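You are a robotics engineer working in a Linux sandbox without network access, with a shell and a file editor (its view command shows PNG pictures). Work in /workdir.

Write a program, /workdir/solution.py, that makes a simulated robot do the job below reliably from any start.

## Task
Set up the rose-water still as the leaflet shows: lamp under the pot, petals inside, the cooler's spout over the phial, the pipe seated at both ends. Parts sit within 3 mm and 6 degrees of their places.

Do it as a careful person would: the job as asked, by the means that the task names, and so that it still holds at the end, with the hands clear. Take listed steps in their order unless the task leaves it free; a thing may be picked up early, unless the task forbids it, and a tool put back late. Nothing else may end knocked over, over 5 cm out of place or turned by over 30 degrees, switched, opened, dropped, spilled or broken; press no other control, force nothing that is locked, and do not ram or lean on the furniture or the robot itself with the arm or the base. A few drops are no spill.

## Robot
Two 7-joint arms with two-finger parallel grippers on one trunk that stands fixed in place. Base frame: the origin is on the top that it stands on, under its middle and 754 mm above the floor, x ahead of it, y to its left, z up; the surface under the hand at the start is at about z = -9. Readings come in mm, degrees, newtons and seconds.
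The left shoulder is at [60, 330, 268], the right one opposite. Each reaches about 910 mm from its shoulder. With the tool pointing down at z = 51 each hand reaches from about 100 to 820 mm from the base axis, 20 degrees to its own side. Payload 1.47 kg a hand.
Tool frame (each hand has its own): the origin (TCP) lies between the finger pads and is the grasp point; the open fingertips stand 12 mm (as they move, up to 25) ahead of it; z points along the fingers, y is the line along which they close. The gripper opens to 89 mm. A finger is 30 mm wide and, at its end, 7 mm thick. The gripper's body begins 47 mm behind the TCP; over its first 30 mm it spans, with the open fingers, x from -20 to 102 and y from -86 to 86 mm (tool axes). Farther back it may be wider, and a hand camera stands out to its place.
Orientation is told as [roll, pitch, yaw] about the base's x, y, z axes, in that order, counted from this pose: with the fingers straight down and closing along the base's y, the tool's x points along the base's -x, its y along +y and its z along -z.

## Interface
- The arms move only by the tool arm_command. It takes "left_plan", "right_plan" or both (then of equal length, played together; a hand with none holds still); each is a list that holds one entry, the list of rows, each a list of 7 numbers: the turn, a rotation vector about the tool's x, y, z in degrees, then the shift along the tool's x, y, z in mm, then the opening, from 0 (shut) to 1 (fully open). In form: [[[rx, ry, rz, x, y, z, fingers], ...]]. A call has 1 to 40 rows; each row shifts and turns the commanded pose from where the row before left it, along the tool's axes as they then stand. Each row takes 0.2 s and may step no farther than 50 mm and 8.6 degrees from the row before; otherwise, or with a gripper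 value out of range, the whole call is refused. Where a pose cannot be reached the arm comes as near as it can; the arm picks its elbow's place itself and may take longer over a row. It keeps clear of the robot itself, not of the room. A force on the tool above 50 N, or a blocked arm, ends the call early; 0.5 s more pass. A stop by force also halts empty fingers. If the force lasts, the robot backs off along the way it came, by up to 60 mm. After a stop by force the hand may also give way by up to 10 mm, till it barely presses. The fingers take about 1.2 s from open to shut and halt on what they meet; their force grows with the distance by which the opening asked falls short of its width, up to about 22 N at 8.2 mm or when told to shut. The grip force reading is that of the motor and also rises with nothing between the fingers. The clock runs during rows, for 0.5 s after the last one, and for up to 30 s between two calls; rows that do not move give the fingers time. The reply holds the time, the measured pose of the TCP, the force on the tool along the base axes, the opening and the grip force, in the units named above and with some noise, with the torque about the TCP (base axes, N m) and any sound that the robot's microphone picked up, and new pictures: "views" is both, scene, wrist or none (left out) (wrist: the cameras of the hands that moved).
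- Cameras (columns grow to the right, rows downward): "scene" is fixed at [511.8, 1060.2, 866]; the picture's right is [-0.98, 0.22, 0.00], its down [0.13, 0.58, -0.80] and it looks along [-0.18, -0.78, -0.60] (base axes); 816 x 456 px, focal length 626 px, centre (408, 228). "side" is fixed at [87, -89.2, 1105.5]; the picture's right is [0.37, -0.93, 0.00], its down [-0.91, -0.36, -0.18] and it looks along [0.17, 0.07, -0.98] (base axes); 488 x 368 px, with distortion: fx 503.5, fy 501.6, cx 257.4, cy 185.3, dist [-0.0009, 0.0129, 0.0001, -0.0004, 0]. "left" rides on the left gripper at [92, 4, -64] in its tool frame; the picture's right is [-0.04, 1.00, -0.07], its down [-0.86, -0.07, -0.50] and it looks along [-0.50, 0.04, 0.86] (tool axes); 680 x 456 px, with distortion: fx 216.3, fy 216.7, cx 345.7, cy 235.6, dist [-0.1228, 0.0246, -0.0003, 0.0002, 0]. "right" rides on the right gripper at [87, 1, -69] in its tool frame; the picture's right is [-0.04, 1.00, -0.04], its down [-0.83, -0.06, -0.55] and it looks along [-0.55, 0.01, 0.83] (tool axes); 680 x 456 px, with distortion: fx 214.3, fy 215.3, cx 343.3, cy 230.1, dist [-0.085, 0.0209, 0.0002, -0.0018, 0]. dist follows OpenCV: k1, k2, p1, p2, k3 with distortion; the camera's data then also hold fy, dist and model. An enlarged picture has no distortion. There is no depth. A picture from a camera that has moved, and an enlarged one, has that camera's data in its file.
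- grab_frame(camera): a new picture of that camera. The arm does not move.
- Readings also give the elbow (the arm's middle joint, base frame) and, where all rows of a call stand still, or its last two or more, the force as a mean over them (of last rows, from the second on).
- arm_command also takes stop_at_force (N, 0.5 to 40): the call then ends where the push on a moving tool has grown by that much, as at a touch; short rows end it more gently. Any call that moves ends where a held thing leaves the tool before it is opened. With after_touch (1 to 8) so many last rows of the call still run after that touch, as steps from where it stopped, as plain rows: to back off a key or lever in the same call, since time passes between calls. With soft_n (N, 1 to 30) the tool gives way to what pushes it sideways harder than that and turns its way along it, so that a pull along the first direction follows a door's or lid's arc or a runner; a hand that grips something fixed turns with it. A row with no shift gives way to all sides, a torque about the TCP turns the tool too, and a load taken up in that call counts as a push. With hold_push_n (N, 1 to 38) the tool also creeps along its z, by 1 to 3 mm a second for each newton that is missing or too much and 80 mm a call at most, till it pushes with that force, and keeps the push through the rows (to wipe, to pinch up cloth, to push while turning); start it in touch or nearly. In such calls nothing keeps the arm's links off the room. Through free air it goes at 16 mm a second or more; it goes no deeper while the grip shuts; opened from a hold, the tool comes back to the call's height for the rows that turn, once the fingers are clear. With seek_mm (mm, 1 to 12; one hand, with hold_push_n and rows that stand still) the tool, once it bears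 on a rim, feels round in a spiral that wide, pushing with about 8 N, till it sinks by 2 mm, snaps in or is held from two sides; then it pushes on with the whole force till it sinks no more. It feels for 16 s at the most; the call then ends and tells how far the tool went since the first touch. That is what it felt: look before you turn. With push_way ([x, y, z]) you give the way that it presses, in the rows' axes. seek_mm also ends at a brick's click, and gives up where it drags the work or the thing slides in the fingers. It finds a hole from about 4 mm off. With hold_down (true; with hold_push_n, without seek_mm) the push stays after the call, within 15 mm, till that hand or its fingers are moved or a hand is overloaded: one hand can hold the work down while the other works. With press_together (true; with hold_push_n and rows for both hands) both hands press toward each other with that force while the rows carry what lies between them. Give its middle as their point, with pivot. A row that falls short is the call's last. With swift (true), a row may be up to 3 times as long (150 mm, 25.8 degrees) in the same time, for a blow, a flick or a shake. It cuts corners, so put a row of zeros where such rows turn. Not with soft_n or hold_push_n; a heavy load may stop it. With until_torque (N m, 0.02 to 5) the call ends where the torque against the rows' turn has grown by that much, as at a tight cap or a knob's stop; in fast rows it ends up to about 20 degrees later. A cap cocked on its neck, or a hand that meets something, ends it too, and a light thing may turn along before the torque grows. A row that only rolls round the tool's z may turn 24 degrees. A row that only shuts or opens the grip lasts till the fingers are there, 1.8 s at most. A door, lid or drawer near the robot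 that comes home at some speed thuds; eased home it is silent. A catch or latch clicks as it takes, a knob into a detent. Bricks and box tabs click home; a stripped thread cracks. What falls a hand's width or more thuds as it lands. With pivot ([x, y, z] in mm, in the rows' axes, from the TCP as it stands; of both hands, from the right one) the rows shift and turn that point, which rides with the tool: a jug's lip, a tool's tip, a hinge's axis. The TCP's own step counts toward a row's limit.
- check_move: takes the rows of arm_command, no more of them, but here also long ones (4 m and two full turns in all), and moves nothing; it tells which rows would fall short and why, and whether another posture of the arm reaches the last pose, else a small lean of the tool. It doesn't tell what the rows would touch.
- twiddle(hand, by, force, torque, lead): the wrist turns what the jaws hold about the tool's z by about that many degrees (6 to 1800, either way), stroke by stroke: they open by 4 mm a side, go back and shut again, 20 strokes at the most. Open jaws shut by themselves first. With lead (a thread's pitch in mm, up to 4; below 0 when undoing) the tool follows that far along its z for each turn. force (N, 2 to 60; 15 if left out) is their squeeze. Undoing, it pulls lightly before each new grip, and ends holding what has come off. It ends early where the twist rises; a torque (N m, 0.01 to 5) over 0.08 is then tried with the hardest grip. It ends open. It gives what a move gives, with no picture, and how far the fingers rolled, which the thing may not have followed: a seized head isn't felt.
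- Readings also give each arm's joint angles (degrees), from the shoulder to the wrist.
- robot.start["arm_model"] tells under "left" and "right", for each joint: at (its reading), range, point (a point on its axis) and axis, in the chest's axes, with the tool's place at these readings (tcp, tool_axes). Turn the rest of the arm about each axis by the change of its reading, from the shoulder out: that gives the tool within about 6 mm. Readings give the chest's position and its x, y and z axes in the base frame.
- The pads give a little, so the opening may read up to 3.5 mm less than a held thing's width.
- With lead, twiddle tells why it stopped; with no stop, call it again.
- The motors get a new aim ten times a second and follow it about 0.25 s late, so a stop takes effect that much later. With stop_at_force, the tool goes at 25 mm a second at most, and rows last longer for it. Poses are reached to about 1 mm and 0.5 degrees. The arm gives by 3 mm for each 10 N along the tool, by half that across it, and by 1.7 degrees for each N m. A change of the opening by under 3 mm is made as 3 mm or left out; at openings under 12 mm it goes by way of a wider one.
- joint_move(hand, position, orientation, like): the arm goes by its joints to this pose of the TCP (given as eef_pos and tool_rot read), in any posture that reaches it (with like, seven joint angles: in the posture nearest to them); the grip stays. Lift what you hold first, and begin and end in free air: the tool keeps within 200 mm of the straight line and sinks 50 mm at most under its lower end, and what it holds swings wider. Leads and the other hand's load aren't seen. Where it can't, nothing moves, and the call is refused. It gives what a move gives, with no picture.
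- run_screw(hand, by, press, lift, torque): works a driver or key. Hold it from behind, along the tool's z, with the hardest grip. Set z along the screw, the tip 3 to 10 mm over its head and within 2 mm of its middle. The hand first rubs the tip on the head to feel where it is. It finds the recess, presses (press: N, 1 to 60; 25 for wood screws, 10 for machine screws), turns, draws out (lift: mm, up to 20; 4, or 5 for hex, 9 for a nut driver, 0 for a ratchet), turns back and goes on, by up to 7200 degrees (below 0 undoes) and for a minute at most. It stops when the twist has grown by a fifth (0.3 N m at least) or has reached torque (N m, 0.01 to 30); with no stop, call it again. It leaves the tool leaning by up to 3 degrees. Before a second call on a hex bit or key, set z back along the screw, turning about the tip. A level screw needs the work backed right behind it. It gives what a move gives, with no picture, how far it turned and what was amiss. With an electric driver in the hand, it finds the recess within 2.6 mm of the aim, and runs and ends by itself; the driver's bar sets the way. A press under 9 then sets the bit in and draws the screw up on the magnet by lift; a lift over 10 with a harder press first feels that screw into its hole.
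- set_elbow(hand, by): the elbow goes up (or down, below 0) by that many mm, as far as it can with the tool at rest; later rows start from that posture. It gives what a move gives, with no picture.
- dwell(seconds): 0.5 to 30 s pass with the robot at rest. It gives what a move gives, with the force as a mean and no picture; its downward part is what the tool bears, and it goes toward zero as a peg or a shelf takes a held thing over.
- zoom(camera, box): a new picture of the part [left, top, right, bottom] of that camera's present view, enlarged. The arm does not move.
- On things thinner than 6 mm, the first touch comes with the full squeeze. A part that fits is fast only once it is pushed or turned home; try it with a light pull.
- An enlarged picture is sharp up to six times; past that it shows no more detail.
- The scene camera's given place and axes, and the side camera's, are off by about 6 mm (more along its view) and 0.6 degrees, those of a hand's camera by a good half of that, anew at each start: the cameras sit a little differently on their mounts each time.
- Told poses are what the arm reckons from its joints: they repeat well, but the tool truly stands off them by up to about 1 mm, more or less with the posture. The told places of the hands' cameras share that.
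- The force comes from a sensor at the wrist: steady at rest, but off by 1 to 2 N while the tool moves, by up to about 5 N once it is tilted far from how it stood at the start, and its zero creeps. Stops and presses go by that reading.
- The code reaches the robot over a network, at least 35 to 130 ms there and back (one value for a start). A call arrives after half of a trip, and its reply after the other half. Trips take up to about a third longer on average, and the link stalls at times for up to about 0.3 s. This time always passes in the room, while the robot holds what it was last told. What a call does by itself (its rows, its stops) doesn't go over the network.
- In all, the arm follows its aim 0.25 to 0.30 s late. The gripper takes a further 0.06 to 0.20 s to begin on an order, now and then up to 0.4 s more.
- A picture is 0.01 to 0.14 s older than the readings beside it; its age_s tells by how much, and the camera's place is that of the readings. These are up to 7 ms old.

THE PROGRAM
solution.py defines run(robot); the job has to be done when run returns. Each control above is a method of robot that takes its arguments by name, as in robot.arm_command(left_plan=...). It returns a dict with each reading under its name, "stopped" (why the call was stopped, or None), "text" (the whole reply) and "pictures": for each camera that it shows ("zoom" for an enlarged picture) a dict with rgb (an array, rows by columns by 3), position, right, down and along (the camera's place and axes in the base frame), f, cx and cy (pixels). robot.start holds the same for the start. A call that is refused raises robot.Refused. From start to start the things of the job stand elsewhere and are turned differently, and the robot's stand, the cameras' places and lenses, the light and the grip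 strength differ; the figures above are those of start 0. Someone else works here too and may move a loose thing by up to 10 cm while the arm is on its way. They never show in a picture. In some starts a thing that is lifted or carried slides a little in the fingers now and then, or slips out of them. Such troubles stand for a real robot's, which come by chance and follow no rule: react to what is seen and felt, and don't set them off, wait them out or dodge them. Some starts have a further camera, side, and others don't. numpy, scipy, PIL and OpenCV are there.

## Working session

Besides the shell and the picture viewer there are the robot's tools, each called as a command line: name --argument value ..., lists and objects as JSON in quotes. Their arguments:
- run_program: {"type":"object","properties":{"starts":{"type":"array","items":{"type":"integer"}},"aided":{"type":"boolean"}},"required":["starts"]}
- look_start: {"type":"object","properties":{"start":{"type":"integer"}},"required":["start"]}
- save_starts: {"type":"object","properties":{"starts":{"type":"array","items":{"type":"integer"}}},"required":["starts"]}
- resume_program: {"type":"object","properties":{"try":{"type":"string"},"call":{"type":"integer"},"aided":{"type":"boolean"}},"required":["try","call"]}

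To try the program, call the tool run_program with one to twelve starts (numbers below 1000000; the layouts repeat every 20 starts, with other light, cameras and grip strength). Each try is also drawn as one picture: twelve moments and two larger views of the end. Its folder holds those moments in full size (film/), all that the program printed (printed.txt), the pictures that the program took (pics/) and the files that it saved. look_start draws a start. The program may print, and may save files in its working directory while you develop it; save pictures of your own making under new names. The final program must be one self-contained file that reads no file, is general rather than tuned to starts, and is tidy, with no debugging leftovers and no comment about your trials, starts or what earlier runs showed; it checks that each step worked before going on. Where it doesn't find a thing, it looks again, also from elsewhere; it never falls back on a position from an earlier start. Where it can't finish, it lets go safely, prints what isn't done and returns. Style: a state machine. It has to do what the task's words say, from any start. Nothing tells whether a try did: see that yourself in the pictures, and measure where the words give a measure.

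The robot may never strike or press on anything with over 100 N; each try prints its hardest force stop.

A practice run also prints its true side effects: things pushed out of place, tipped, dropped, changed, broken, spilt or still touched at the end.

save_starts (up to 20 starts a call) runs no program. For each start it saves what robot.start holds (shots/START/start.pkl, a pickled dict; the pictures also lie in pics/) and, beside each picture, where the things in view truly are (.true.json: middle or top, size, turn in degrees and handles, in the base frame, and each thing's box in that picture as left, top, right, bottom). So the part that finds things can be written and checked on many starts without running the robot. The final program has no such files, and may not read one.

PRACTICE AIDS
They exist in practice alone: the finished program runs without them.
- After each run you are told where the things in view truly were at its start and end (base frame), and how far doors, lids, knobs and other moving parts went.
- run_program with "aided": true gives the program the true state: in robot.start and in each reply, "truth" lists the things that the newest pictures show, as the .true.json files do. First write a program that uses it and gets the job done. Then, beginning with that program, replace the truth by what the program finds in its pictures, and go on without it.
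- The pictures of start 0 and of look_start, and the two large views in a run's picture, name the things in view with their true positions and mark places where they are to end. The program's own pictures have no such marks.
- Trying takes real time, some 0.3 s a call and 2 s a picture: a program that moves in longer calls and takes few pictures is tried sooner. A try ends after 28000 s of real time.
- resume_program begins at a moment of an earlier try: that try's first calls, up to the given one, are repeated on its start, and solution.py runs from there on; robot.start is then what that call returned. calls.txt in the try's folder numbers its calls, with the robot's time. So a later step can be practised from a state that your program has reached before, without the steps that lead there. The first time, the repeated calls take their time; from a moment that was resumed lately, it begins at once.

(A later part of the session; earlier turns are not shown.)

```bash
cd /workdir && cat src/d_view.py src/e_find.py src/f_arm.py
```

```text
# ---------------------------------------------------------------- pictures and edge fitting

def camera_pose(picture):
    return Pose(np.stack([picture["right"], picture["down"], picture["along"]], 1), picture["position"])


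class View:
    """A picture with its lens, the camera's pose and the hand that carried the camera."""

    def __init__(self, picture, camera, tool, width):
        self.rgb = np.ascontiguousarray(picture["rgb"], np.uint8)
        self.camera, self.tool, self.width, self.most_drift = camera, tool, width, 0.8
        self.focal = np.array([picture["f"], picture.get("fy", picture["f"])], float)
        self.centre = np.array([picture["cx"], picture["cy"]], float) - 0.5
        self.dist = picture.get("dist")
        self.size = np.array(self.rgb.shape[1::-1])
        tones = np.sqrt(cv2.GaussianBlur(self.rgb.astype(np.float32), (0, 0), 0.9) + 6)
        self.slopes = [cv2.Sobel(tones, cv2.CV_32F, *order, scale=1 / 8) for order in ((1, 0), (0, 1))]
        self.grain = float(np.quantile(norm(self.slopes[0][::3, ::3]), 0.4))

    def relative_to(self, frame):
        """The same view with another frame for its world, in which its place is exact."""
        view = copy(self)
        view.camera, view.tool, view.most_drift = frame.inv @ self.camera, frame.inv @ self.tool, 0.0
        return view

    def pixels(self, local):
        """Pixel positions of points given in the camera's own axes."""
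        p = local[..., :2] / np.maximum(local[..., 2:], 1.0)
        if self.dist is not None:
            k1, k2, p1, p2, k3 = self.dist
            r2 = dot(p, p)[..., None]
            p = p * (1 + r2 * (k1 + r2 * (k2 + r2 * k3)) + 2 * dot(p, (p2, p1))[..., None]) + r2 * (p2, p1)
        return p * self.focal + self.centre

    def project(self, points):
        return self.pixels(self.camera.inv(points))

    def frames(self, points):
        p = self.project(points)
        return ((p > 2) & (p < self.size - 3)).all(-1) & (self.camera.inv(points)[..., 2] > 20)

    def shows(self, points):
        """Which points lie in the picture and are not behind the hand's own gripper."""
        back = self.tool.inv
        blinds = gripper_boxes(self.width) + [[-0.7], [0.7]]
        return self.frames(points) & ~behind_boxes(blinds, back(points), back(self.camera.t))

    def edge_strength(self, across, along):
        """0 to 1: how clearly colour slopes across and along a direction make an edge."""
        excess = np.maximum(across - 1.5 * along - 1.2 * self.grain, 0)
        return excess / (excess + 0.05 + self.grain)

    @cached_property
    def colours(self):
        """Redness, yellowness and lightness of each pixel."""
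        smooth = cv2.GaussianBlur(self.rgb.astype(np.float32), (0, 0), 1.2)
        red, green, blue = cv2.split(np.log(smooth + 12))
        return red - green, green - blue, smooth.max(-1)

    @cached_property
    def edge_maps(self):
        """Edge strength for each of eight directions of the edge's normal."""
        gx, gy = self.slopes
        across = [norm(gx * np.float32(x) + gy * np.float32(y)) for x, y, _ in rz(np.arange(8) * 22.5) @ X]
        return [self.edge_strength(across[k], across[k - 4]) for k in range(8)]

    def lookup(self, points):
        """Row and column of the pixel that shows each point."""
        p = np.clip(self.project(points).round(), 0, self.size - 1).astype(int)
        return p[..., 1], p[..., 0]

    def edges_near(self, pixels, normals, reach, most=10):
        """The clearest edges that cross each normal: their offsets in pixels and strengths."""
        offsets = np.arange(-reach, reach + 1)
        grid = (pixels[:, None] + offsets[:, None] * normals[:, None]).astype(np.float32)
        gx, gy = (cv2.remap(s, grid, None, cv2.INTER_LINEAR) for s in self.slopes)
        nx, ny = normals.T.astype(np.float32)[..., None, None]
        across, along = norm(gx * nx + gy * ny), norm(gy * nx - gx * ny)
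        before, here, after = across[:, :-2], across[:, 1:-1], across[:, 2:]
        strength = self.edge_strength(here, along[:, 1:-1]) * ((here > before) & (here >= after))
        peak = offsets[1:-1] + np.clip((after - before) / np.maximum(4 * here - 2 * before - 2 * after, 1e-6), -1, 1)
        best = np.argsort(-strength, axis=1)[:, :most]
        return np.take_along_axis(peak, best, 1), np.take_along_axis(strength, best, 1)


class Sighting:
    """A shape in a view. place(x) gives its pose in the camera's axes and its scale for unknowns x."""

    def __init__(self, view, shape, place, shown, most=360):
        self.view, self.shape, self.place, self.shown, self.most = view, shape, place, shown, most

    def measure(self, x, spread, reach):
        """How each outline point moves with x, and which edges lie near it, all in mm."""
        pose, scale = self.place(x * spread)
        points, tangents, weights = self.shape.outline(pose.inv.t / scale, self.most)
        keep = self.shown(self.view.camera(pose(points * scale)))
        points, tangents, weights = points[keep], tangents[keep], weights[keep]
        if len(points) < 4:
            return None
        local = pose(points * scale)
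        pixels = self.view.pixels(local)
        normals = unit(self.view.pixels(pose((points + 0.2 * tangents) * scale)) - pixels)[:, ::-1] * (1, -1)
        mm = np.median(local[:, 2]) / self.view.focal[0]
        slopes = []
        for step in np.eye(len(x)) * 0.02:
            moved, moved_scale = self.place((x + step) * spread)
            slopes.append(dot(self.view.pixels(moved(points * moved_scale)) - pixels, normals) * mm / 0.02)
        offsets, strengths = self.view.edges_near(pixels, normals, int(np.clip(reach / mm, 6, 110)))
        return np.array(slopes).T, offsets * mm, strengths, weights, np.full(len(points), mm)


def fit(sightings, spread, reach, starts=48):
    """Unknowns x (each about 0 +- spread) that lay the outlines on edges, and the share that match."""
    spread = np.array(spread, float)
    x, quality = np.zeros(len(spread)), 0.0
    random = np.random.default_rng(0)
    for reach, count in ((reach, starts), (min(reach, 3.0), starts // 3), (1.5, 1)):
        found = [m for m in (s.measure(x, spread, reach) for s in sightings) if m]
        if not found:
            return x * spread, 0.0
        slopes, offsets, strengths, weights, mm = (np.concatenate(c).astype(np.float32) for c in zip(*found))
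        scatter = np.linalg.inv(np.eye(len(x)) + slopes.T @ slopes / len(slopes) * len(x) / (0.5 * reach) ** 2)
        steps = random.standard_normal((max(count, 1), len(x))) @ np.linalg.cholesky(scatter).T
        steps[0] = 0
        for blur in np.geomspace(max(reach / 5, 0.35), 0.2, 9):
            width = np.maximum(blur, 0.9 * mm).astype(np.float32)
            gaps = offsets - (steps.astype(np.float32) @ slopes.T)[..., None]
            match = strengths * np.exp(np.maximum(-0.5 * (gaps / width[:, None]) ** 2, -30))
            target = offsets[np.arange(len(offsets)), match.argmax(-1)]
            match = match.max(-1)
            merit = 0.15 * match @ weights - 0.5 * dot(x + steps, x + steps)
            pull = 0.15 * match * weights / width ** 2
            normal = (pull[:, None] * slopes.T) @ slopes + np.eye(len(x))
            steps = np.linalg.solve(normal, ((pull * target) @ slopes - x)[..., None])[..., 0]
        best = merit.argmax()
        x = x + steps[best]
        close = (np.abs(gaps[best]) < np.maximum(0.5, 1.1 * mm)[:, None]) & (strengths > 0.2)
        quality = float(close.any(-1) @ weights / max(weights.sum(), 25.0))
    return x * spread, quality




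# ---------------------------------------------------------------- finding things

WORK_DEPTH = 460.0        # the parts lie within this distance ahead
WORK_AREA = np.array([[50.0, -700.0], [WORK_DEPTH + 120, 700.0]])


class Thing:
    """A part at a pose. A fit turns it about its pivot: its middle, unless it is held."""

    def __init__(self, kind, pose, pivot=None):
        self.kind, self.pose = kind, pose
        self.points = pose(kind.shape.skin)
        self.middle = (self.points.min(0) + self.points.max(0)) / 2
        self.radius = norm(self.points - self.middle).max()
        self.pivot = self.middle if pivot is None else pivot

    def hides(self, points, eye):
        hidden = norm(np.cross(self.middle - eye, unit(points - eye))) < self.radius
        back = self.pose.inv
        hidden[hidden] = self.kind.shape.hides(back(points[hidden]), back(eye))
        return hidden

    def overlaps(self, other):
        return np.mean(cKDTree(other.points).query(self.points, distance_upper_bound=5)[0] < 5) > 0.2

    def tint(self, view):
        core = self.pose(core_points(self.kind))
        core = core[view.shows(core)]
        return float(self.kind.tint(*(c[view.lookup(core)] for c in view.colours)).mean()) if len(core) else 0.0


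def core_points(kind):
    """A few points that lie well within the part's silhouette from any side."""
    skin = kind.shape.skin
    picks = skin[np.random.default_rng(0).choice(len(skin), 24, replace=False)]
    return np.array([skin[norm(skin - p) < 25].mean(0) for p in picks])


def unhidden(view, others):
    def shown(points):
        keep = view.shows(points)
        for other in others:
            keep[keep] = ~other.hides(points[keep], view.camera.t)
        return keep

    return shown


def nudged(thing, x):
    return thing.pose.turned(turn(x[3:6]), thing.pivot).shifted(x[:3])


def match(thing, views, others, spread, reach, load=None):
    """The shift, turn and growth that fit a thing to the views, as the last view has it, and the quality.

    Each earlier view may be off by as much as the arm's reckoning drifts on the way from there.
    """
    def sighting(k, view):
        def place(x):
            drift = x[7 + 3 * k:10 + 3 * k] if view is not views[-1] else 0
            return view.camera.shifted(drift).inv @ nudged(thing, x), 1 + x[6]

        blinds = list(others) + ([Thing(load.kind, view.tool @ load.pose)] if load else [])
        return Sighting(view, thing.kind.shape, place, unhidden(view, blinds))

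    ways = [views[-1].tool.inv @ view.tool for view in views[:-1]]
    drifts = [min(views[0].most_drift, 0.002 * norm(way.t) + 0.008 * norm(turn_vector(way.R))) for way in ways]
    spread = np.r_[spread, np.zeros(7 - len(spread)), np.repeat(drifts, 3)]
    return fit([sighting(k, view) for k, view in enumerate(views)], spread, reach)


def refine(thing, views, others, spread, reach, load=None):
    x, quality = match(thing, views, others, spread, reach, load)
    return Thing(thing.kind, nudged(thing, x)), quality


def with_spout(thing, views, others):
    """A part turned about its axis to where the views show its spout, and how well the spout shows."""
    spout, best = thing.kind.spout, (0.0, thing.pose)
    for spin in range(0, 360, 12):
        def pose(x):
            return thing.pose @ Pose(rz(spin + x[0]), x[1:])

        body = Thing(thing.kind, thing.pose @ Pose(rz(spin + 180)))
        sightings = [Sighting(view, spout, lambda x, view=view: (view.camera.inv @ pose(x), 1),
                              unhidden(view, others + [body])) for view in views]
        x, quality = fit(sightings, (5, 0.7, 0.7, 1.5), 8, starts=12)
        seen = Thing(replace(thing.kind, shape=spout), pose(x))
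        shown = max(s.shown(seen.points).mean() * np.sqrt(seen.tint(s.view)) for s in sightings)
        best = max(best, (quality * min(1, shown / 0.6), thing.pose @ Pose(rz(spin + x[0]))), key=lambda pair: pair[0])
    return Thing(thing.kind, best[1]), best[0]


def table_top(views, height):
    """Points on the bare table, known by the colour that is commonest in its middle."""
    spots = grid(*WORK_AREA, 15) + height * Z
    patches = spots[:, None] + 12 * spokes(8)
    bare = np.zeros(len(spots), bool)
    for view in views:
        hues = np.stack([c[view.lookup(patches)] for c in view.colours[:2]], -1)
        seen = view.frames(patches).all(1) & view.shows(spots)
        central = hues[seen & (np.abs(spots[:, 1]) < 500)].mean(1)
        if len(central):
            commonest = central[cKDTree(central).query_ball_point(central, 0.08, return_length=True).argmax()]
            bare |= seen & (norm(hues - commonest) < 0.1).all(1)
    return spots[bare]


def guesses(kind, stances, view, ground):
    """Poses on the ground, in any of the stances and turned any way, that suit colours and edges; best first."""
    skin, core = kind.shape.skin, core_points(kind)
    middle = (skin.min(0) + skin.max(0)) / 2
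    radius = norm(skin - middle).max()
    slack = np.clip(radius / 22, 2, 6)
    spots = ground(1.4 * slack)
    spots = spots[view.frames(spots + 30 * Z)]
    reach = 2 * round(slack * view.focal[0] / view.camera.t[2]) + 1
    edges = np.array([cv2.dilate(m, np.ones((reach, reach))) for m in view.edge_maps])
    tint = kind.tint(*view.colours)
    found = []
    for stance in stances:
        lever = radius * (norm(stance[:2, 2]) if kind.round else 1)
        for R in rz(np.linspace(0, 360, int(2.5 * lever / slack) + 1, endpoint=False)) @ stance:
            feet = spots - R @ middle * (1, 1, 0) - (skin @ R[2]).min() * Z
            feet = feet[tint[view.lookup(feet[:, None] + core[:3] @ R.T)].mean(1) > 0.25]
            tiles = (feet[:, :2] // 140) @ (1, 100)
            for tile in np.unique(tiles):
                near = feet[tiles == tile]
                pose = Pose(R, near.mean(0))
                points, tangents, weights = kind.shape.outline(pose.inv(view.camera.t), 72)
                way = view.project(pose(points + tangents)) - view.project(pose(points))
                direction = np.round(heading(way.T) / 22.5 + 4).astype(int) % 8
                for some, keep in ((np.s_[::4], 100), (np.s_[:], 1)):
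                    rows, columns = view.lookup(near[:, None] + points[some] @ R.T)
                    colour = tint[view.lookup(near[:, None] + core[some] @ R.T)].mean(1)
                    score = edges[direction[some], rows, columns] @ weights[some] / weights.sum() * np.sqrt(colour)
                    near = near[np.argsort(-score)[:keep]]
                found.append((score.max(), Pose(R, near[0])))
    chosen = []
    for _, pose in sorted(found, key=lambda pair: -pair[0]):
        if all(norm(pose(core) - other(core)).mean() > 0.35 * radius for other in chosen):
            chosen.append(pose)
            yield Thing(kind, pose)


def in_plain_view(thing, views, others):
    """The largest share of a thing that any of the views has a clear line to."""
    return max(unhidden(view, others)(thing.points[::5]).mean() for view in views)


def search(kind, stances, views, others, ground, ruled_out):
    """The likeliest place of a part in the views, away from the places ruled out, and its score."""
    def possible(thing):
        return (in_plain_view(thing, [view], others) > 0.6 and not any(map(thing.overlaps, others))
                and all(norm(thing.middle - place) > 20 for place in ruled_out))

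    best, best_score, tried = None, 0.0, []
    for view in views:
        for guess in islice(filter(possible, islice(guesses(kind, stances, view, ground), 80)), 4):
            if all(norm(guess.points - thing.points).mean() > 6 for thing in tried):
                seeing = [v for v in views if v.shows(guess.points[::5]).mean() > 0.4]
                thing, quality = refine(guess, seeing, others, (4, 4, 4, 5, 5, 5), 10)
                tried += [guess, thing]
                score = quality * np.sqrt(min(1, thing.tint(view) / 0.7))
                if score > best_score and possible(thing):
                    best, best_score = thing, score
    return best, best_score


def fit_mount(mount, views):
    """The hand camera's true mount, from where it sees its own finger pads, and the quality."""
    def moved(x):
        return Pose(turn(x[3:]) @ mount.R, mount.t + x[:3])

    sightings = [Sighting(view, pads_shape(view.width), lambda x: (moved(x).inv, 1), view.frames) for view in views]
    x, quality = fit(sightings, (3, 3, 5, 0.3, 0.3, 0.3), 18, starts=96)
    return moved(x), quality


# ---------------------------------------------------------------- one arm

class Setback(Exception):
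    """A step did not go as it should."""


def require(condition, problem):
    if not condition:
        raise Setback(problem)


class Arm:
    """Readings, kinematics, moves and camera of one arm."""

    def __init__(self, robot, name):
        self.robot, self.name = robot, name
        model = robot.start["arm_model"][name]
        self.shoulder = np.array(model["point"][1]) + robot.start["chest position"]
        self.side = np.sign(self.shoulder[1])
        self.signs = np.resize([-self.side, 1], 7)
        self.limits = np.array(model["range"], float)
        self.note(robot.start)
        self.opening = self.width
        picture = robot.start["pictures"][name]
        self.lens = View(picture, camera_pose(picture), self.tool, self.width)
        self.mount = self.told_mount = self.tool.inv @ self.lens.camera

    def note(self, reply, goal=None):
        """Takes in a reply. Rows count from the commanded pose, round which the measured one wanders."""
        def reading(key):
            return np.array(reply[f"{self.name}_{key}"], float)

        turned = Rotation.from_euler("xyz", reading("tool_rot"), degrees=True).as_matrix()
        self.tool = self.commanded = Pose(turned @ FINGERS_DOWN, reading("eef_pos"))
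        self.joints, self.width, self.force = reading("joint angles"), float(reading("width")), reading("force")
        if goal and not reply["stopped"]:
            miss = goal.inv @ self.tool
            if norm(miss.t) < 3 and norm(turn_vector(miss.R)) < 1.5:
                self.commanded = goal @ Pose(turn(0.35 * turn_vector(miss.R)), 0.35 * miss.t)
        require("blocked" not in (reply["stopped"] or ""), "the arm has met something")
        return reply["stopped"]

    def skeleton(self, joints):
        """Elbow, start of the forearm and wrist at these joint angles."""
        q = np.moveaxis(joints * self.signs, -1, 0)
        upper = rz(q[0]) @ ry(q[1]) @ rz(q[2])
        elbow, fore = self.shoulder + upper @ UPPER_ARM, upper @ ry(q[3])
        return elbow, elbow + fore @ (FOREARM * X), elbow + fore @ FOREARM

    def postures(self, tool):
        """Joint angles that reach a tool pose, solved in closed form for each angle of the last joint."""
        j7 = np.tile(np.arange(-170, 171, 2.0), 2)
        hand = tool.R @ rz(-j7 - 180)
        span = tool(-FLANGE_TO_TCP * Z) - hand @ WRIST - self.shoulder
        upper, fore = norm(UPPER_ARM), norm(FOREARM)
        in_hand = np.einsum("nij,ni->nj", hand, span)
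        with np.errstate(invalid="ignore"):
            j4 = np.degrees(np.arccos((dot(span, span) - upper ** 2 - fore ** 2) / (2 * upper * fore))
                            + np.arcsin(UPPER_ARM[0] / upper) - np.arcsin(FOREARM[0] / fore))
            in_forearm = FOREARM + ry(-j4) @ UPPER_ARM
            bend = np.repeat([1, -1], len(j7) // 2) * np.arccos(in_forearm[:, 2] / norm(in_hand[:, ::2]))
        j6 = np.degrees(np.arctan2(-in_hand[:, 0], in_hand[:, 2]) + bend)
        j5 = heading(in_forearm.T) - heading(np.einsum("nij,nj->in", ry(j6), in_hand))
        root = hand @ ry(-j6) @ rz(-j5) @ ry(-j4)
        j1, j3 = heading(root[:, :, 2].T), wrap(180 - heading(root[:, 2].T))
        j2 = np.degrees(np.arccos(np.clip(root[:, 2, 2], -1, 1)))
        flip = np.abs(j3) > 90
        joints = np.c_[wrap(j1 + 180 * flip), j2 * (1 - 2 * flip), wrap(j3 + 180 * flip), j4, wrap(j5), wrap(j6), j7]
        return (joints * self.signs)[self.leeway(joints).min(-1) > 2]

    def leeway(self, joints):
        return np.minimum(joints - self.limits[:, 0], self.limits[:, 1] - joints)

    def posture(self, tool):
        """The easiest elbow-up posture for a tool pose and its strain, or None and infinity."""
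        joints = self.postures(tool)
        elbow, _, wrist = self.skeleton(joints)
        swivel = 90 - angle_between(np.cross(elbow - self.shoulder, wrist - self.shoulder), Z)
        strain = ((swivel / 15) ** 2 + ((joints[:, 2::2] / (60, 70, 130)) ** 2).sum(1)
                  + (np.maximum(0, self.shoulder[2] + 80 - elbow[:, 2]) / 30) ** 2
                  + (np.maximum(0, 12 - self.leeway(joints)) ** 2).sum(1) / 25)
        if not len(joints) or strain.min() > 6:
            return None, np.inf
        return joints[strain.argmin()], strain.min()

    def rows(self, poses, step, opening):
        rows, here = [], self.commanded
        for pose in poses:
            twist, shift = turn_vector(here.R.T @ pose.R), pose.t - here.t
            count = int(max(norm(shift) / step, norm(twist) / max(step / 5, 2))) + 1
            rows += [np.r_[twist / count, shift / count @ here.R @ turn(twist * k / count),
                           np.clip(opening / FULL_OPENING, 0, 1)].tolist() for k in range(count)]
            here = pose
        return rows

    def follow(self, poses, step=35.0, **options):
        """Moves along straight lines through the poses; tells why it was stopped, if it was."""
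        rows = self.rows(list(poses) + [poses[-1]], step, self.opening)
        for first in range(0, len(rows), 40):
            plan = {f"{self.name}_plan": [rows[first:first + 40]]}
            stopped = self.note(self.robot.arm_command(**plan, **options), poses[-1])
            if stopped:
                return stopped
        return None

    def move(self, poses, **options):
        stopped = self.follow(poses, **options)
        require(not stopped, f"the move was {stopped}")

    def can_follow(self, poses):
        rows = self.rows(poses, 400.0, self.opening)
        try:
            return "fall short" not in self.robot.check_move(**{self.name + "_plan": [rows]})["text"]
        except self.robot.Refused:
            return False

    def swing(self, tool):
        """Goes to a pose by the joints, in its easiest posture; tells whether it got there."""
        joints, _ = self.posture(tool)
        if joints is None:
            return False
        angles = Rotation.from_matrix(tool.R @ FINGERS_DOWN).as_euler("xyz", degrees=True)
        try:
            self.note(self.robot.joint_move(hand=self.name, position=tool.t.tolist(),
                                            orientation=angles.tolist(), like=joints.tolist()))
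        except self.robot.Refused:
            return False
        self.note(self.robot.dwell(seconds=0.5))
        return norm(self.tool.t - tool.t) < 5

    def set_opening(self, opening):
        self.opening = opening
        self.follow([self.commanded] * 2)

    def look(self, points=None):
        """A picture, enlarged on the given points as far as the camera sees them."""
        size = self.lens.size
        low, high = np.zeros(2), size.astype(float)
        if points is not None:
            local = (self.tool @ self.mount).inv(points)
            slopes = np.clip(local[:, :2] / np.maximum(local[:, 2:], 1.0), -1.6, 1.6)
            pixels = np.clip(self.lens.pixels(np.c_[slopes, np.ones(len(slopes))]), low, high)
            half = size * np.clip((np.ptp(pixels, axis=0) / size).max() * 0.55 + 0.025, 1 / 12, 0.5)
            middle = np.clip((pixels.min(0) + pixels.max(0)) / 2, half, size - half)
            low, high = middle - half, middle + half
        picture = self.robot.zoom(camera=self.name, box=[round(v) for v in (*low, *high)])["pictures"]["zoom"]
        tool = camera_pose(picture) @ self.told_mount.inv
        return View(picture, tool @ self.mount, tool, self.width)

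    def viewpoint(self, target, offset, height, head_on=False):
        """The tool pose at that height whose camera, offset sideways, has the target ahead of the fingers."""
        azimuth = heading(offset if head_on else target + offset - self.shoulder)
        slant = np.degrees(np.arctan2(offset @ rz(azimuth) @ X, height + 85 - target[2]))
        R = rz(azimuth + 180) @ ry(15 - slant) @ FINGERS_DOWN
        return Pose(R, (target + offset - R @ self.mount.t) * (1, 1, 0) + height * Z)
```

```bash
cd /workdir && cat src/g_plan.py; sed -n 1,250p src/h_job.py
```

```text
# ---------------------------------------------------------------- planning

BOARD_THICKNESS = 8.0
CARRY_HEIGHT = 45.0       # of a load above the table, which clears the holders on the boards
GRASP_GAP, RELEASE_GAP, CARRY_GAP = 8.0, 4.0, 16.0
LEANS = (0, 10, 18, 26, 35, 45, 60, 75, 90, 120)
MAST_FOOT_TOP = np.array([-10.0, 0, 130])


def hand_boxes(width):
    return np.concatenate([gripper_boxes(min(width, FULL_OPENING)), HAND_BOXES])


def way_out(tool):
    """The direction nearest to straight up in which the pads slide off what lies between them."""
    closing = tool.R[:, 1]
    return unit(Z - closing[2] * closing) if abs(closing[2]) < 0.7 else -tool.R[:, 2]


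def lean_cost(lean):
    return min((lean / 12) ** 2, 5 + lean / 10)


def ways_round(kind, spot, up):
    """Turns that take a hand from above to the ways in which it can clasp a part at a spot."""
    if not kind.flat:
        return rz(heading(up) + np.arange(0, 360, 15))
    origins, axes = kind.shape.cones[:, :3], kind.shape.cones[:, 3:6]
    along_tube = turn_onto(X, axes[norm(np.cross(spot - origins, axes)).argmin()])
    return [along_tube @ rx(roll) @ rz(spin) for roll in (0, 90, -90) for spin in (0, 180)]


def grasps(thing, lean):
    """Tool poses in the part's axes that clasp one of its grips at that lean, with the width and a cost."""
    kind, up = thing.kind, thing.pose.R[2]
    across, depth, _ = grid((-11, 2), (11, 20), 0.5).T       # where on the pads the grip may lie
    for rank, (height, reach, width, aside) in enumerate(kind.grips):
        spot = height * Z + aside * X
        above_floor = 0.85 * (thing.pose(spot)[2] - thing.points[:, 2].min())
        corner = (PAD_HALF_WIDTH, width / 2 + GRASP_GAP + PAD_THICKNESS)
        for spun, sign in product(ways_round(kind, spot, up), {lean, -lean}):
            R = spun @ ry(sign) @ FINGERS_DOWN
            if up @ R[:, 2] > -0.4 or abs(up @ R[:, 1]) > 0.35:
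                continue
            hold = np.minimum(depth, PAD_HALF_WIDTH - np.abs(across))
            for normal, room in ((R[2] * (1, 0, 1), reach), (up @ R, above_floor)):
                hold[np.abs(normal[:2]) @ corner + across * normal[0] + depth * abs(normal[2]) > room] = 0
            best = np.argmax(hold - 0.1 * np.abs(across) + 0.01 * depth)
            if hold[best] > 2.4:
                contact = across[best] * X + (tip_reach(width) - depth[best]) * Z
                spout_hidden = bool(kind.spout) and R[0] @ (X - Z) < 0
                cost = 2 * rank + lean_cost(lean) + 6 * abs(up @ R[:, 1]) + 5 * spout_hidden
                yield Pose(R, spot - R @ contact), width, cost


def tool_for(load, goal, near):
    """The tool pose that puts the load at the goal; a part whose spin is free keeps the tool near `near`."""
    if near is None:
        return goal @ load.inv
    R = turn_onto(near @ load.R[:, 2], goal.R[:, 2]) @ near
    return Pose(R, goal.t - R @ load.t)


def facing(tool):
    """The heading of the hand's camera side."""
    return heading(tool.R[:, 0] + np.cross(Z, tool.R[:, 1]))


def vantages(tool, kind):
    """Poses beside a placing from which the hand's camera sees the seat past the load."""
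    if kind.flat:
        offsets = ((0, 50), (0, -50))
    else:
        offsets = ((-65, 0),) if tool.R[2, 2] < -0.75 else ((-45, 70), (-45, -70))
    return [tool.shifted(rz(facing(tool))[:, :2] @ offset) for offset in offsets]


def resting_places(thing, spots, arms):
    """Poses on the spots: upright, or else on edge or lying as the thing does, with its top toward the nearer arm."""
    places, tilt = [Pose(t=spot) for spot in spots if not thing.kind.flat], thing.pose.tilt
    tilts = [halfway for halfway in thing.kind.halfway if halfway < tilt - 20] + [tilt]
    for new_tilt, spot in product(tilts, spots if tilt > 30 else []):
        inward = min((arm.shoulder - spot for arm in arms), key=norm)
        R = rz(heading(inward)) @ ry(new_tilt - tilt) @ rz(-heading(thing.pose.R[:, 2])) @ thing.pose.R
        turned = Thing(thing.kind, Pose(R))
        places.append(Pose(R, spot - np.r_[turned.middle[:2], turned.points[:, 2].min()]))
    return places


class Room:
    """What a hand has to keep clear of, and the grasps, placings and routes that do so."""

    def __init__(self, things, without, arms, table):
        self.table, self.arms = table, arms
        everything = np.vstack([thing.points for thing in things] + [table * Z])
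        self.things = np.vstack([thing.points for thing in things if thing.kind.name != without] + [table * Z])
        posts = [MAST_FOOT_TOP + r * spokes(30) for r in (30, 58)]
        posts += [arm.shoulder + 62 * spokes(30) + z * Z for arm in arms for z in (-160, -40, 80, 200)]
        beyond = grid((0, -700), (200, 700), 14)     # the leaflet leans back behind the parts
        for y in np.unique(beyond[:, 1]):
            row = beyond[:, 1] == y
            front = everything[np.abs(everything[:, 1] - y) < 120, 0].max(initial=WORK_DEPTH)
            beyond[row] += front * X + (table + 1.4 * beyond[row, :1]) * Z
        self.points = np.vstack([self.things, beyond] + posts)
        self.travel_height = max(table + 250, self.things[:, 2].max() + 85)

    def near(self, tool):
        return self.points[norm((self.points - tool(-60 * Z))[:, :2]) < 220]

    def cost(self, arm, tool, width):
        """How awkward it is to stand at the pose and to leave it; infinite where it cannot be done."""
        up, boxes = way_out(tool), hand_boxes(width)
        if tool.R[2, 2] > 0.15 or lowest(HAND_BOXES, tool) < self.table + BOARD_THICKNESS + 8:
            return np.inf
        joints, strain = arm.posture(tool)
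        if joints is None or self.brushes(arm, joints):
            return np.inf
        points = self.near(tool)
        tightness = next((penalty for margin, penalty in ((9, 0), (5, 0.7), (2.5, 2.5), (1, 6))
                          if headroom(boxes, tool, points, margin, up) >= 0), np.inf)
        if tightness == np.inf:
            return np.inf
        strain = max([strain] + [arm.posture(tool.shifted(rise * up))[1] for rise in (45, 90)])
        return tightness + strain + self.crowding(arm, tool)

    def brushes(self, arm, joints):
        """Whether the forearm or the wrist comes too near the table or a thing."""
        forearm = np.linspace(*arm.skeleton(joints)[1:], 8)
        return min(norm(self.things[::4, None] - forearm).min(), forearm[:, 2].min() - self.table) < 75

    def crowding(self, arm, tool):
        """A cost for coming near the other arm's shoulder."""
        rival = next(other.shoulder for other in self.arms if other is not arm)
        return (max(0, 260 - norm((tool([0 * Z, 40 * X, -FLANGE_TO_TCP * Z]) - rival)[:, :2]).min()) / 25) ** 2

    def view_cost(self, arm, tool):
        """The same for a viewpoint, which is best near the arm and has to stay well in front of the mast."""
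        if min(tool.t[0], tool(-FLANGE_TO_TCP * Z)[0]) < 120:
            return np.inf
        return self.cost(arm, tool, FULL_OPENING) + (norm(tool.t - arm.shoulder) / 400) ** 2

    def placings(self, arm, load, width, goal):
        """Costs and tool poses that put a load (a thing in the tool's frame) at the goal, best first."""
        spins = rz(np.arange(0, 360, 15)) @ goal.R @ load.pose.R.T if self.spin_is_free(load.kind, goal) else [None]
        tools = [tool_for(load.pose, goal, near) for near in spins]
        rated = [(self.cost(arm, tool, width + 2 * RELEASE_GAP), tool) for tool in tools]
        return sorted((pair for pair in rated if pair[0] < np.inf), key=lambda pair: pair[0])

    def spin_is_free(self, kind, goal):
        """A round part may stand turned any way, and so may any part that is only stood on the table."""
        return goal.tilt < 20 and (kind.round or not kind.flat and goal.t[2] < self.table + 2 * BOARD_THICKNESS)

    def picks(self, arms, thing, goal):
        """Costs, arms, grasps and widths by which a thing gets to its goal."""
        found, at_goal, any_spin = [], {}, self.spin_is_free(thing.kind, goal)
        for lean, arm in product(LEANS, arms):
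            if sum(cost < lean_cost(lean) + 1 for cost, *_ in found) > 5:
                break
            for grasp, width, cost in grasps(thing, lean):
                tool, opening = thing.pose @ grasp, width + 2 * GRASP_GAP
                cost += self.cost(arm, tool, opening) + (norm(thing.middle - arm.shoulder) / 400) ** 2
                if cost == np.inf or headroom(hand_boxes(opening), tool, thing.points, 0.2, way_out(tool)) < 0:
                    continue
                key = (arm, width, round(grasp.R[2, 0], 2), round(grasp.t[2]), any_spin or grasp.R.round(2).tobytes())
                if key not in at_goal:
                    placings = self.placings(arm, Thing(thing.kind, grasp.inv), width, goal)
                    at_goal[key] = placings[0][0] if placings else np.inf
                if at_goal[key] < np.inf:
                    found.append((cost + at_goal[key], arm, grasp, width))
        return found

    def routes(self, arm, load, goal):
        """Ways to carry a load over a tool pose, the best first; last those that turn the wrist the other way round."""
        a0, a1 = (heading(tool.t - arm.shoulder) for tool in (arm.tool, goal))
        yaw = a1 - a0 + wrap(facing(goal) - a1) - wrap(facing(arm.tool) - a0)
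        for spin in [yaw] + [yaw - 360 * np.sign(yaw)] * int(abs(yaw) > 60):
            rated = [self.route(arm, load, goal, spin, bulge) for bulge in (0, 50, 110, -50)]
            yield from (route for _, route in sorted(rated, key=lambda pair: pair[0]))

    def route(self, arm, load, goal, spin, bulge):
        """The cost and the poses of an arc round the shoulder, just high enough, that ends over the goal."""
        start, skin = arm.tool, load.kind.shape.skin
        load_box, boxes = np.array([[skin.min(0), skin.max(0)]]), hand_boxes(arm.width)
        (r0, a0), (r1, a1) = ((norm(d[:2]), heading(d)) for d in (start.t - arm.shoulder, goal.t - arm.shoulder))
        rest = turn_vector((rz(spin) @ start.R).T @ goal.R)
        count = max(norm(goal.t - start.t) / 13, abs(bulge) / 6.5, abs(spin) / 8, norm(rest) / 6)
        phases = np.linspace(0, np.pi, min(int(count) + 2, 38))
        shares = (1 - np.cos(phases)) / 2
        radii = r0 + shares * (r1 - r0) + bulge * np.sin(phases)
        level = [Pose(rz(spin * s) @ start.R @ turn(rest * s), arm.shoulder * (1, 1, 0) + rz(a0 + s * (a1 - a0)) @ X * r)
                 for s, r in zip(shares, radii)]
        need = [-min(headroom(boxes, tool, self.near(tool), CARRY_GAP),
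                     headroom(load_box, tool @ load.pose, self.near(tool), CARRY_GAP),
                     min(tool(load.points)[:, 2].min(), lowest(boxes, tool)) - self.table - CARRY_HEIGHT)
                for tool in level]
        need = np.r_[start.t[2], need, goal.t[2]]
        need = np.max([need[:-2], need[1:-1], need[2:]], axis=0)
        heights = np.minimum(np.maximum.accumulate(need), np.maximum.accumulate(need[::-1])[::-1])
        for lift in (0, 50, 100, 150):
            route = [tool.shifted((z + lift) * Z) for tool, z in zip(level, heights)]
            postures, strains = zip(*map(arm.posture, route))
            if not any(self.brushes(arm, joints) for joints in postures if joints is not None):
                break
        return heights.mean() + lift + 0.3 * abs(bulge) + 10 * min(max(strains), 20), route


# ---------------------------------------------------------------- the job

NOMINAL_SCALE = 0.95
GLIMPSED, LIKELY, RECOGNISED, CERTAIN = 0.3, 0.45, 0.6, 0.75     # how much of an outline has to match
LEAFLET_ORDER = ("lamp", "phial", "pot", "basket", "dome", "cooler", "pipe")
SEARCH_ORDER = ("stand", "pot", "cooler", "dome", "phial", "basket", "lamp", "pipe")
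SWEEPS = ((310, (210, 250)), (400, (300, 330)), (250, (260, 300)))    # distance ahead, half of what is framed
SLIDES = [(0, (1, 0.4, 1, 0.6, 1, 1.5), 4), (0, (4, 0.4, 4, 2, 7, 1.5), 14),        # in the hand: sag, spread, reach
          *((sag, (5, 1, 4, 4, 8, 3), 16) for sag in (0, 8, 16, 24))]
PECKS = ((0, 0), (-1.3, 0), (1.3, 0), (-0.7, 1.2), (-0.7, -1.2), (-2.4, 0), (2.4, 0))     # toward and across the camera
SEATED_MM = 2.5
MOST_VISITS = 10                                  # to any one state for any one part


class State(Enum):
    PREPARE = auto()
    SURVEY = auto()
    CHOOSE = auto()
    LOCATE = auto()
    APPROACH = auto()
    GRASP = auto()
    CARRY = auto()
    SEAT = auto()
    SET_ASIDE = auto()
    PUT_DOWN = auto()
    CHECK = auto()
    INSPECT = auto()
    RECOVER = auto()
    FINISH = auto()
    DONE = auto()


class Job:
    """The state machine: each state is a method that returns the next state or raises a Setback."""

    def __init__(self, robot):
        self.arms = [Arm(robot, "left"), Arm(robot, "right")]
        self.mishaps = (Setback, robot.Refused)
        self.kinds = {kind.name: kind.scaled(NOMINAL_SCALE) for kind in still_kinds()}
        self.things = {}          # where each thing was last seen, unless it is lost or in the hand
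        self.ruled_out = {name: [] for name in self.kinds}
        self.sweeps = cycle(SWEEPS)
        self.random = np.random.default_rng(0)
        self.table = 0.0
        self.placed = set()
        self.visits = Counter()
        self.parked = set()
        self.name, self.arm = "stand", self.arms[0]       # the part in turn and the arm at work
        self.grasp, self.width = None, 0.0                # the tool's pose on that part, and its width there
        self.load = None                                  # the part as it sits in the hand
        self.riders = []                                  # the parts that it carries along
        self.resting_places = []                          # where it could be set down
        self.seat_tries = 0                               # how often it may yet go to its seat in this grasp

    def run(self):
        state = State.PREPARE
        while state is not State.DONE:
            self.visits[self.name, state] += 1
            if self.visits[self.name, state] > MOST_VISITS:
                state = State.FINISH
            try:
                state = getattr(self, "do_" + state.name.lower())()
            except self.mishaps as problem:
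                print(f"{self.name}: {problem}")
                state = State.RECOVER

    # ---- what is known

    @property
    def kind(self):
        return self.kinds[self.name]

    @property
    def setbacks(self):
        return self.visits[self.name, State.RECOVER]

    @property
    def missing(self):
        return [name for name in SEARCH_ORDER if name not in self.things and name not in self.placed]

    @property
    def waiting(self):
        return [name for name in LEAFLET_ORDER if name not in self.placed]

    @property
    def built(self):
        return ["stand"] + [name for name in LEAFLET_ORDER if name in self.placed]

    @property
    def holding(self):
        return self.load is not None and self.arm.width > 4

    @property
    def edge_on(self):
        """Whether the load is flat and shows the hand's own camera only its edge."""
        return self.kind.flat and abs(self.load.pose.R[1, 1]) > 0.7

    @property
    def other_arm(self):
        return self.arms[self.arm is self.arms[0]]

    def whim(self):
        """A chance cost that grows with the setbacks, so that a choice that fails is not made for ever."""
        return self.random.uniform(0, 2 * min(self.setbacks, 4))

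    def others(self, name=None):
        return [thing for other, thing in self.things.items() if other != name]

    def room(self, without=None):
        return Room(self.things.values(), without, self.arms, self.table)

    def seat_of(self, name):
        """Where a part belongs, going by the things that it rests on."""
        kind = self.kinds[name]
        carriers = [self.things[carrier] for carrier in kind.rests_on]
        if len(carriers) == 1:
            return carriers[0].pose @ Pose(t=kind.seat - carriers[0].kind.seat)
        high, low = (c.pose((kind.seat - c.kind.seat) * Z + kind.entry * Z) for c in carriers)
        along = unit(low - high)
        across = unit(np.cross(Z, along))
        return Pose(np.c_[along, across, np.cross(along, across)], (high + low) / 2 - kind.entry * Z)

    def seated(self, name, slack=0.0):
        thing = self.things[name]
        if not all(carrier in self.things for carrier in thing.kind.rests_on):
            return False
        off = self.seat_of(name).inv @ thing.pose
        middle = thing.kind.shape.skin[:, 2].max() / 2 * Z
        angle = off.tilt if thing.kind.round else norm(turn_vector(off.R))
        return norm(off(middle) - middle) < SEATED_MM + slack and angle < thing.kind.askew + 3 * slack

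    # ---- moving

    def overhead(self, arm, tool):
        """The pose at travelling height above a tool pose, moved in or out if it has to be."""
        top = tool.shifted(max(self.room().travel_height - tool.t[2], 0) * Z)
        out = (top.t - arm.shoulder) * (1, 1, 0)
        tops = [top.shifted(unit(out) * np.sign(400 - norm(out)) * shift) for shift in range(0, 121, 20)]
        return next((pose for pose in tops if arm.posture(pose)[1] < 4), top)

    def rise(self, arm):
        tool, top = arm.tool, self.overhead(arm, arm.tool)
        if top.t[2] > tool.t[2] + 3:
            arm.move([tool.shifted(min(70, top.t[2] - tool.t[2]) * way_out(tool)), top])

    def park(self, arm):
        if arm not in self.parked:
            self.rise(arm)
            away = rz(72 * arm.side)
            if arm.swing(Pose(away @ rz(180) @ FINGERS_DOWN, arm.shoulder + 400 * away @ X + 130 * Z)):
                self.parked.add(arm)

    def travel(self, arm, tool):
        """Brings an empty hand over everything to a pose, with the other arm out of the way."""
        self.arm = arm
        self.park(self.other_arm)
        self.parked.discard(arm)
        self.rise(arm)
        top = self.overhead(arm, tool)
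        if not arm.swing(top):
            return False
        if norm(top.t - tool.t) > 1:
            descent = [tool.shifted(min(50, top.t[2] - tool.t[2]) * Z), tool]
            if not arm.can_follow(descent):
                return False
            arm.move(descent)
        return True

    def carry_over(self, tool, ceiling=np.inf):
        """Carries the load to just above a tool pose, if it can end under the ceiling."""
        routes = self.room().routes(self.arm, self.load, tool)
        route = next((route for route in routes if route[-1].t[2] < ceiling and self.arm.can_follow(route)), None)
        if route:
            self.arm.move(route, step=30)
        return bool(route)

    def note_taken(self):
        """The part in turn is in the hand, with whatever rests on it."""
        self.riders = [name for name in self.things
                       if self.kinds[name].rests_on == (self.name,) and self.seated(name, slack=15)]
        thing, *_ = [self.things.pop(name) for name in [self.name] + self.riders]
        self.load = Thing(self.kind, self.arm.tool.inv @ thing.pose)
        if self.name == "pipe":
            self.things.setdefault("holder", Thing(self.kinds["holder"], thing.pose))

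    def note_left(self, pose):
        """The load has left the hand for this pose."""
        self.things[self.name], self.load = Thing(self.kind, pose), None
        for name in self.riders:
            self.things[name] = Thing(self.kinds[name], self.seat_of(name))

    def let_go(self):
        self.arm.set_opening(self.arm.width + 2 * RELEASE_GAP + 1)
        self.note_left(self.arm.tool @ self.load.pose)
        self.arm.move([self.arm.tool.shifted(20 * way_out(self.arm.tool))], step=8)
        self.arm.move([self.arm.tool.shifted(45 * way_out(self.arm.tool))])

    # ---- looking

    def views_of(self, points, margin=0.0):
        """Two views of some points from well apart; after setbacks, from elsewhere than before."""
        room, middle = self.room(), (points.min(0) + points.max(0)) / 2
        frame = points + margin * unit(points - middle)
        options, views = [], []
        for arm, offset in product(self.arms, np.vstack([r * spokes(12) for r in (80, 140, 200)])):
            tool = arm.viewpoint(middle, offset, room.travel_height)
            cost = room.view_cost(arm, tool)
            if cost < np.inf:
                options.append((cost + ((norm(offset) - 140) / 50) ** 2 + self.whim(), arm, tool))

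        def rating(option):
            cost, arm, tool = option
            sight = tool(arm.mount.t) - middle
            breadth = np.ptp(points @ unit(np.cross(sight, Z))) / norm(np.ptp(points[:, :2], axis=0))
            parallax = angle_between(sight, views[0].camera.t - middle) if views else 50
            return cost - 4 * breadth + (max(0, 50 - parallax) / 10) ** 2 + (arm is not self.arm) * (1 + 4 * len(views))

        while len(views) < 2:
            require(options, "no hand gets a view of it")
            options.sort(key=rating)
            _, arm, tool = options.pop(0)
            if self.travel(arm, tool):
                views.append(arm.look(frame))
        return views

    def find(self, name, views, area, enough, level=-np.inf, ruled_out=()):
        """Searches among the area's points for a part upright, leaning, then lying, till it is found well enough."""
        def ground(step):
            spots = grid(area.min(0), area.max(0), step) + (self.table + 0.6 * BOARD_THICKNESS) * Z
            spots = spots[Delaunay(area[:, :2]).find_simplex(spots[:, :2]) >= 0]
            for thing in self.others():
                for _, corner in thing.kind.shape.boxes:
                    spots[(np.abs(thing.pose.inv(spots)) < corner).all(1), 2] = self.table + corner[2]
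            return np.maximum(spots, (-np.inf, -np.inf, level))

        kind, best = self.kinds[name], (None, 0.0)
        for stances in ([np.eye(3)], ry([14]) if kind.round else [], kind.lying):
            if len(stances) and best[1] < enough:
                found = search(kind, stances, views, self.others(name), ground, ruled_out)
                best = max(best, found, key=lambda pair: pair[1])
        return best

    def pin_down(self, thing):
        """Looks from close by at where a part is thought to be; keeps its exact pose or forgets it."""
        name = thing.kind.name
        self.things[name] = thing
        views, others = self.views_of(thing.points, margin=30), self.others(name)
        best = refine(thing, views, others, (3, 3, 3, 4, 4, 4), 10)
```

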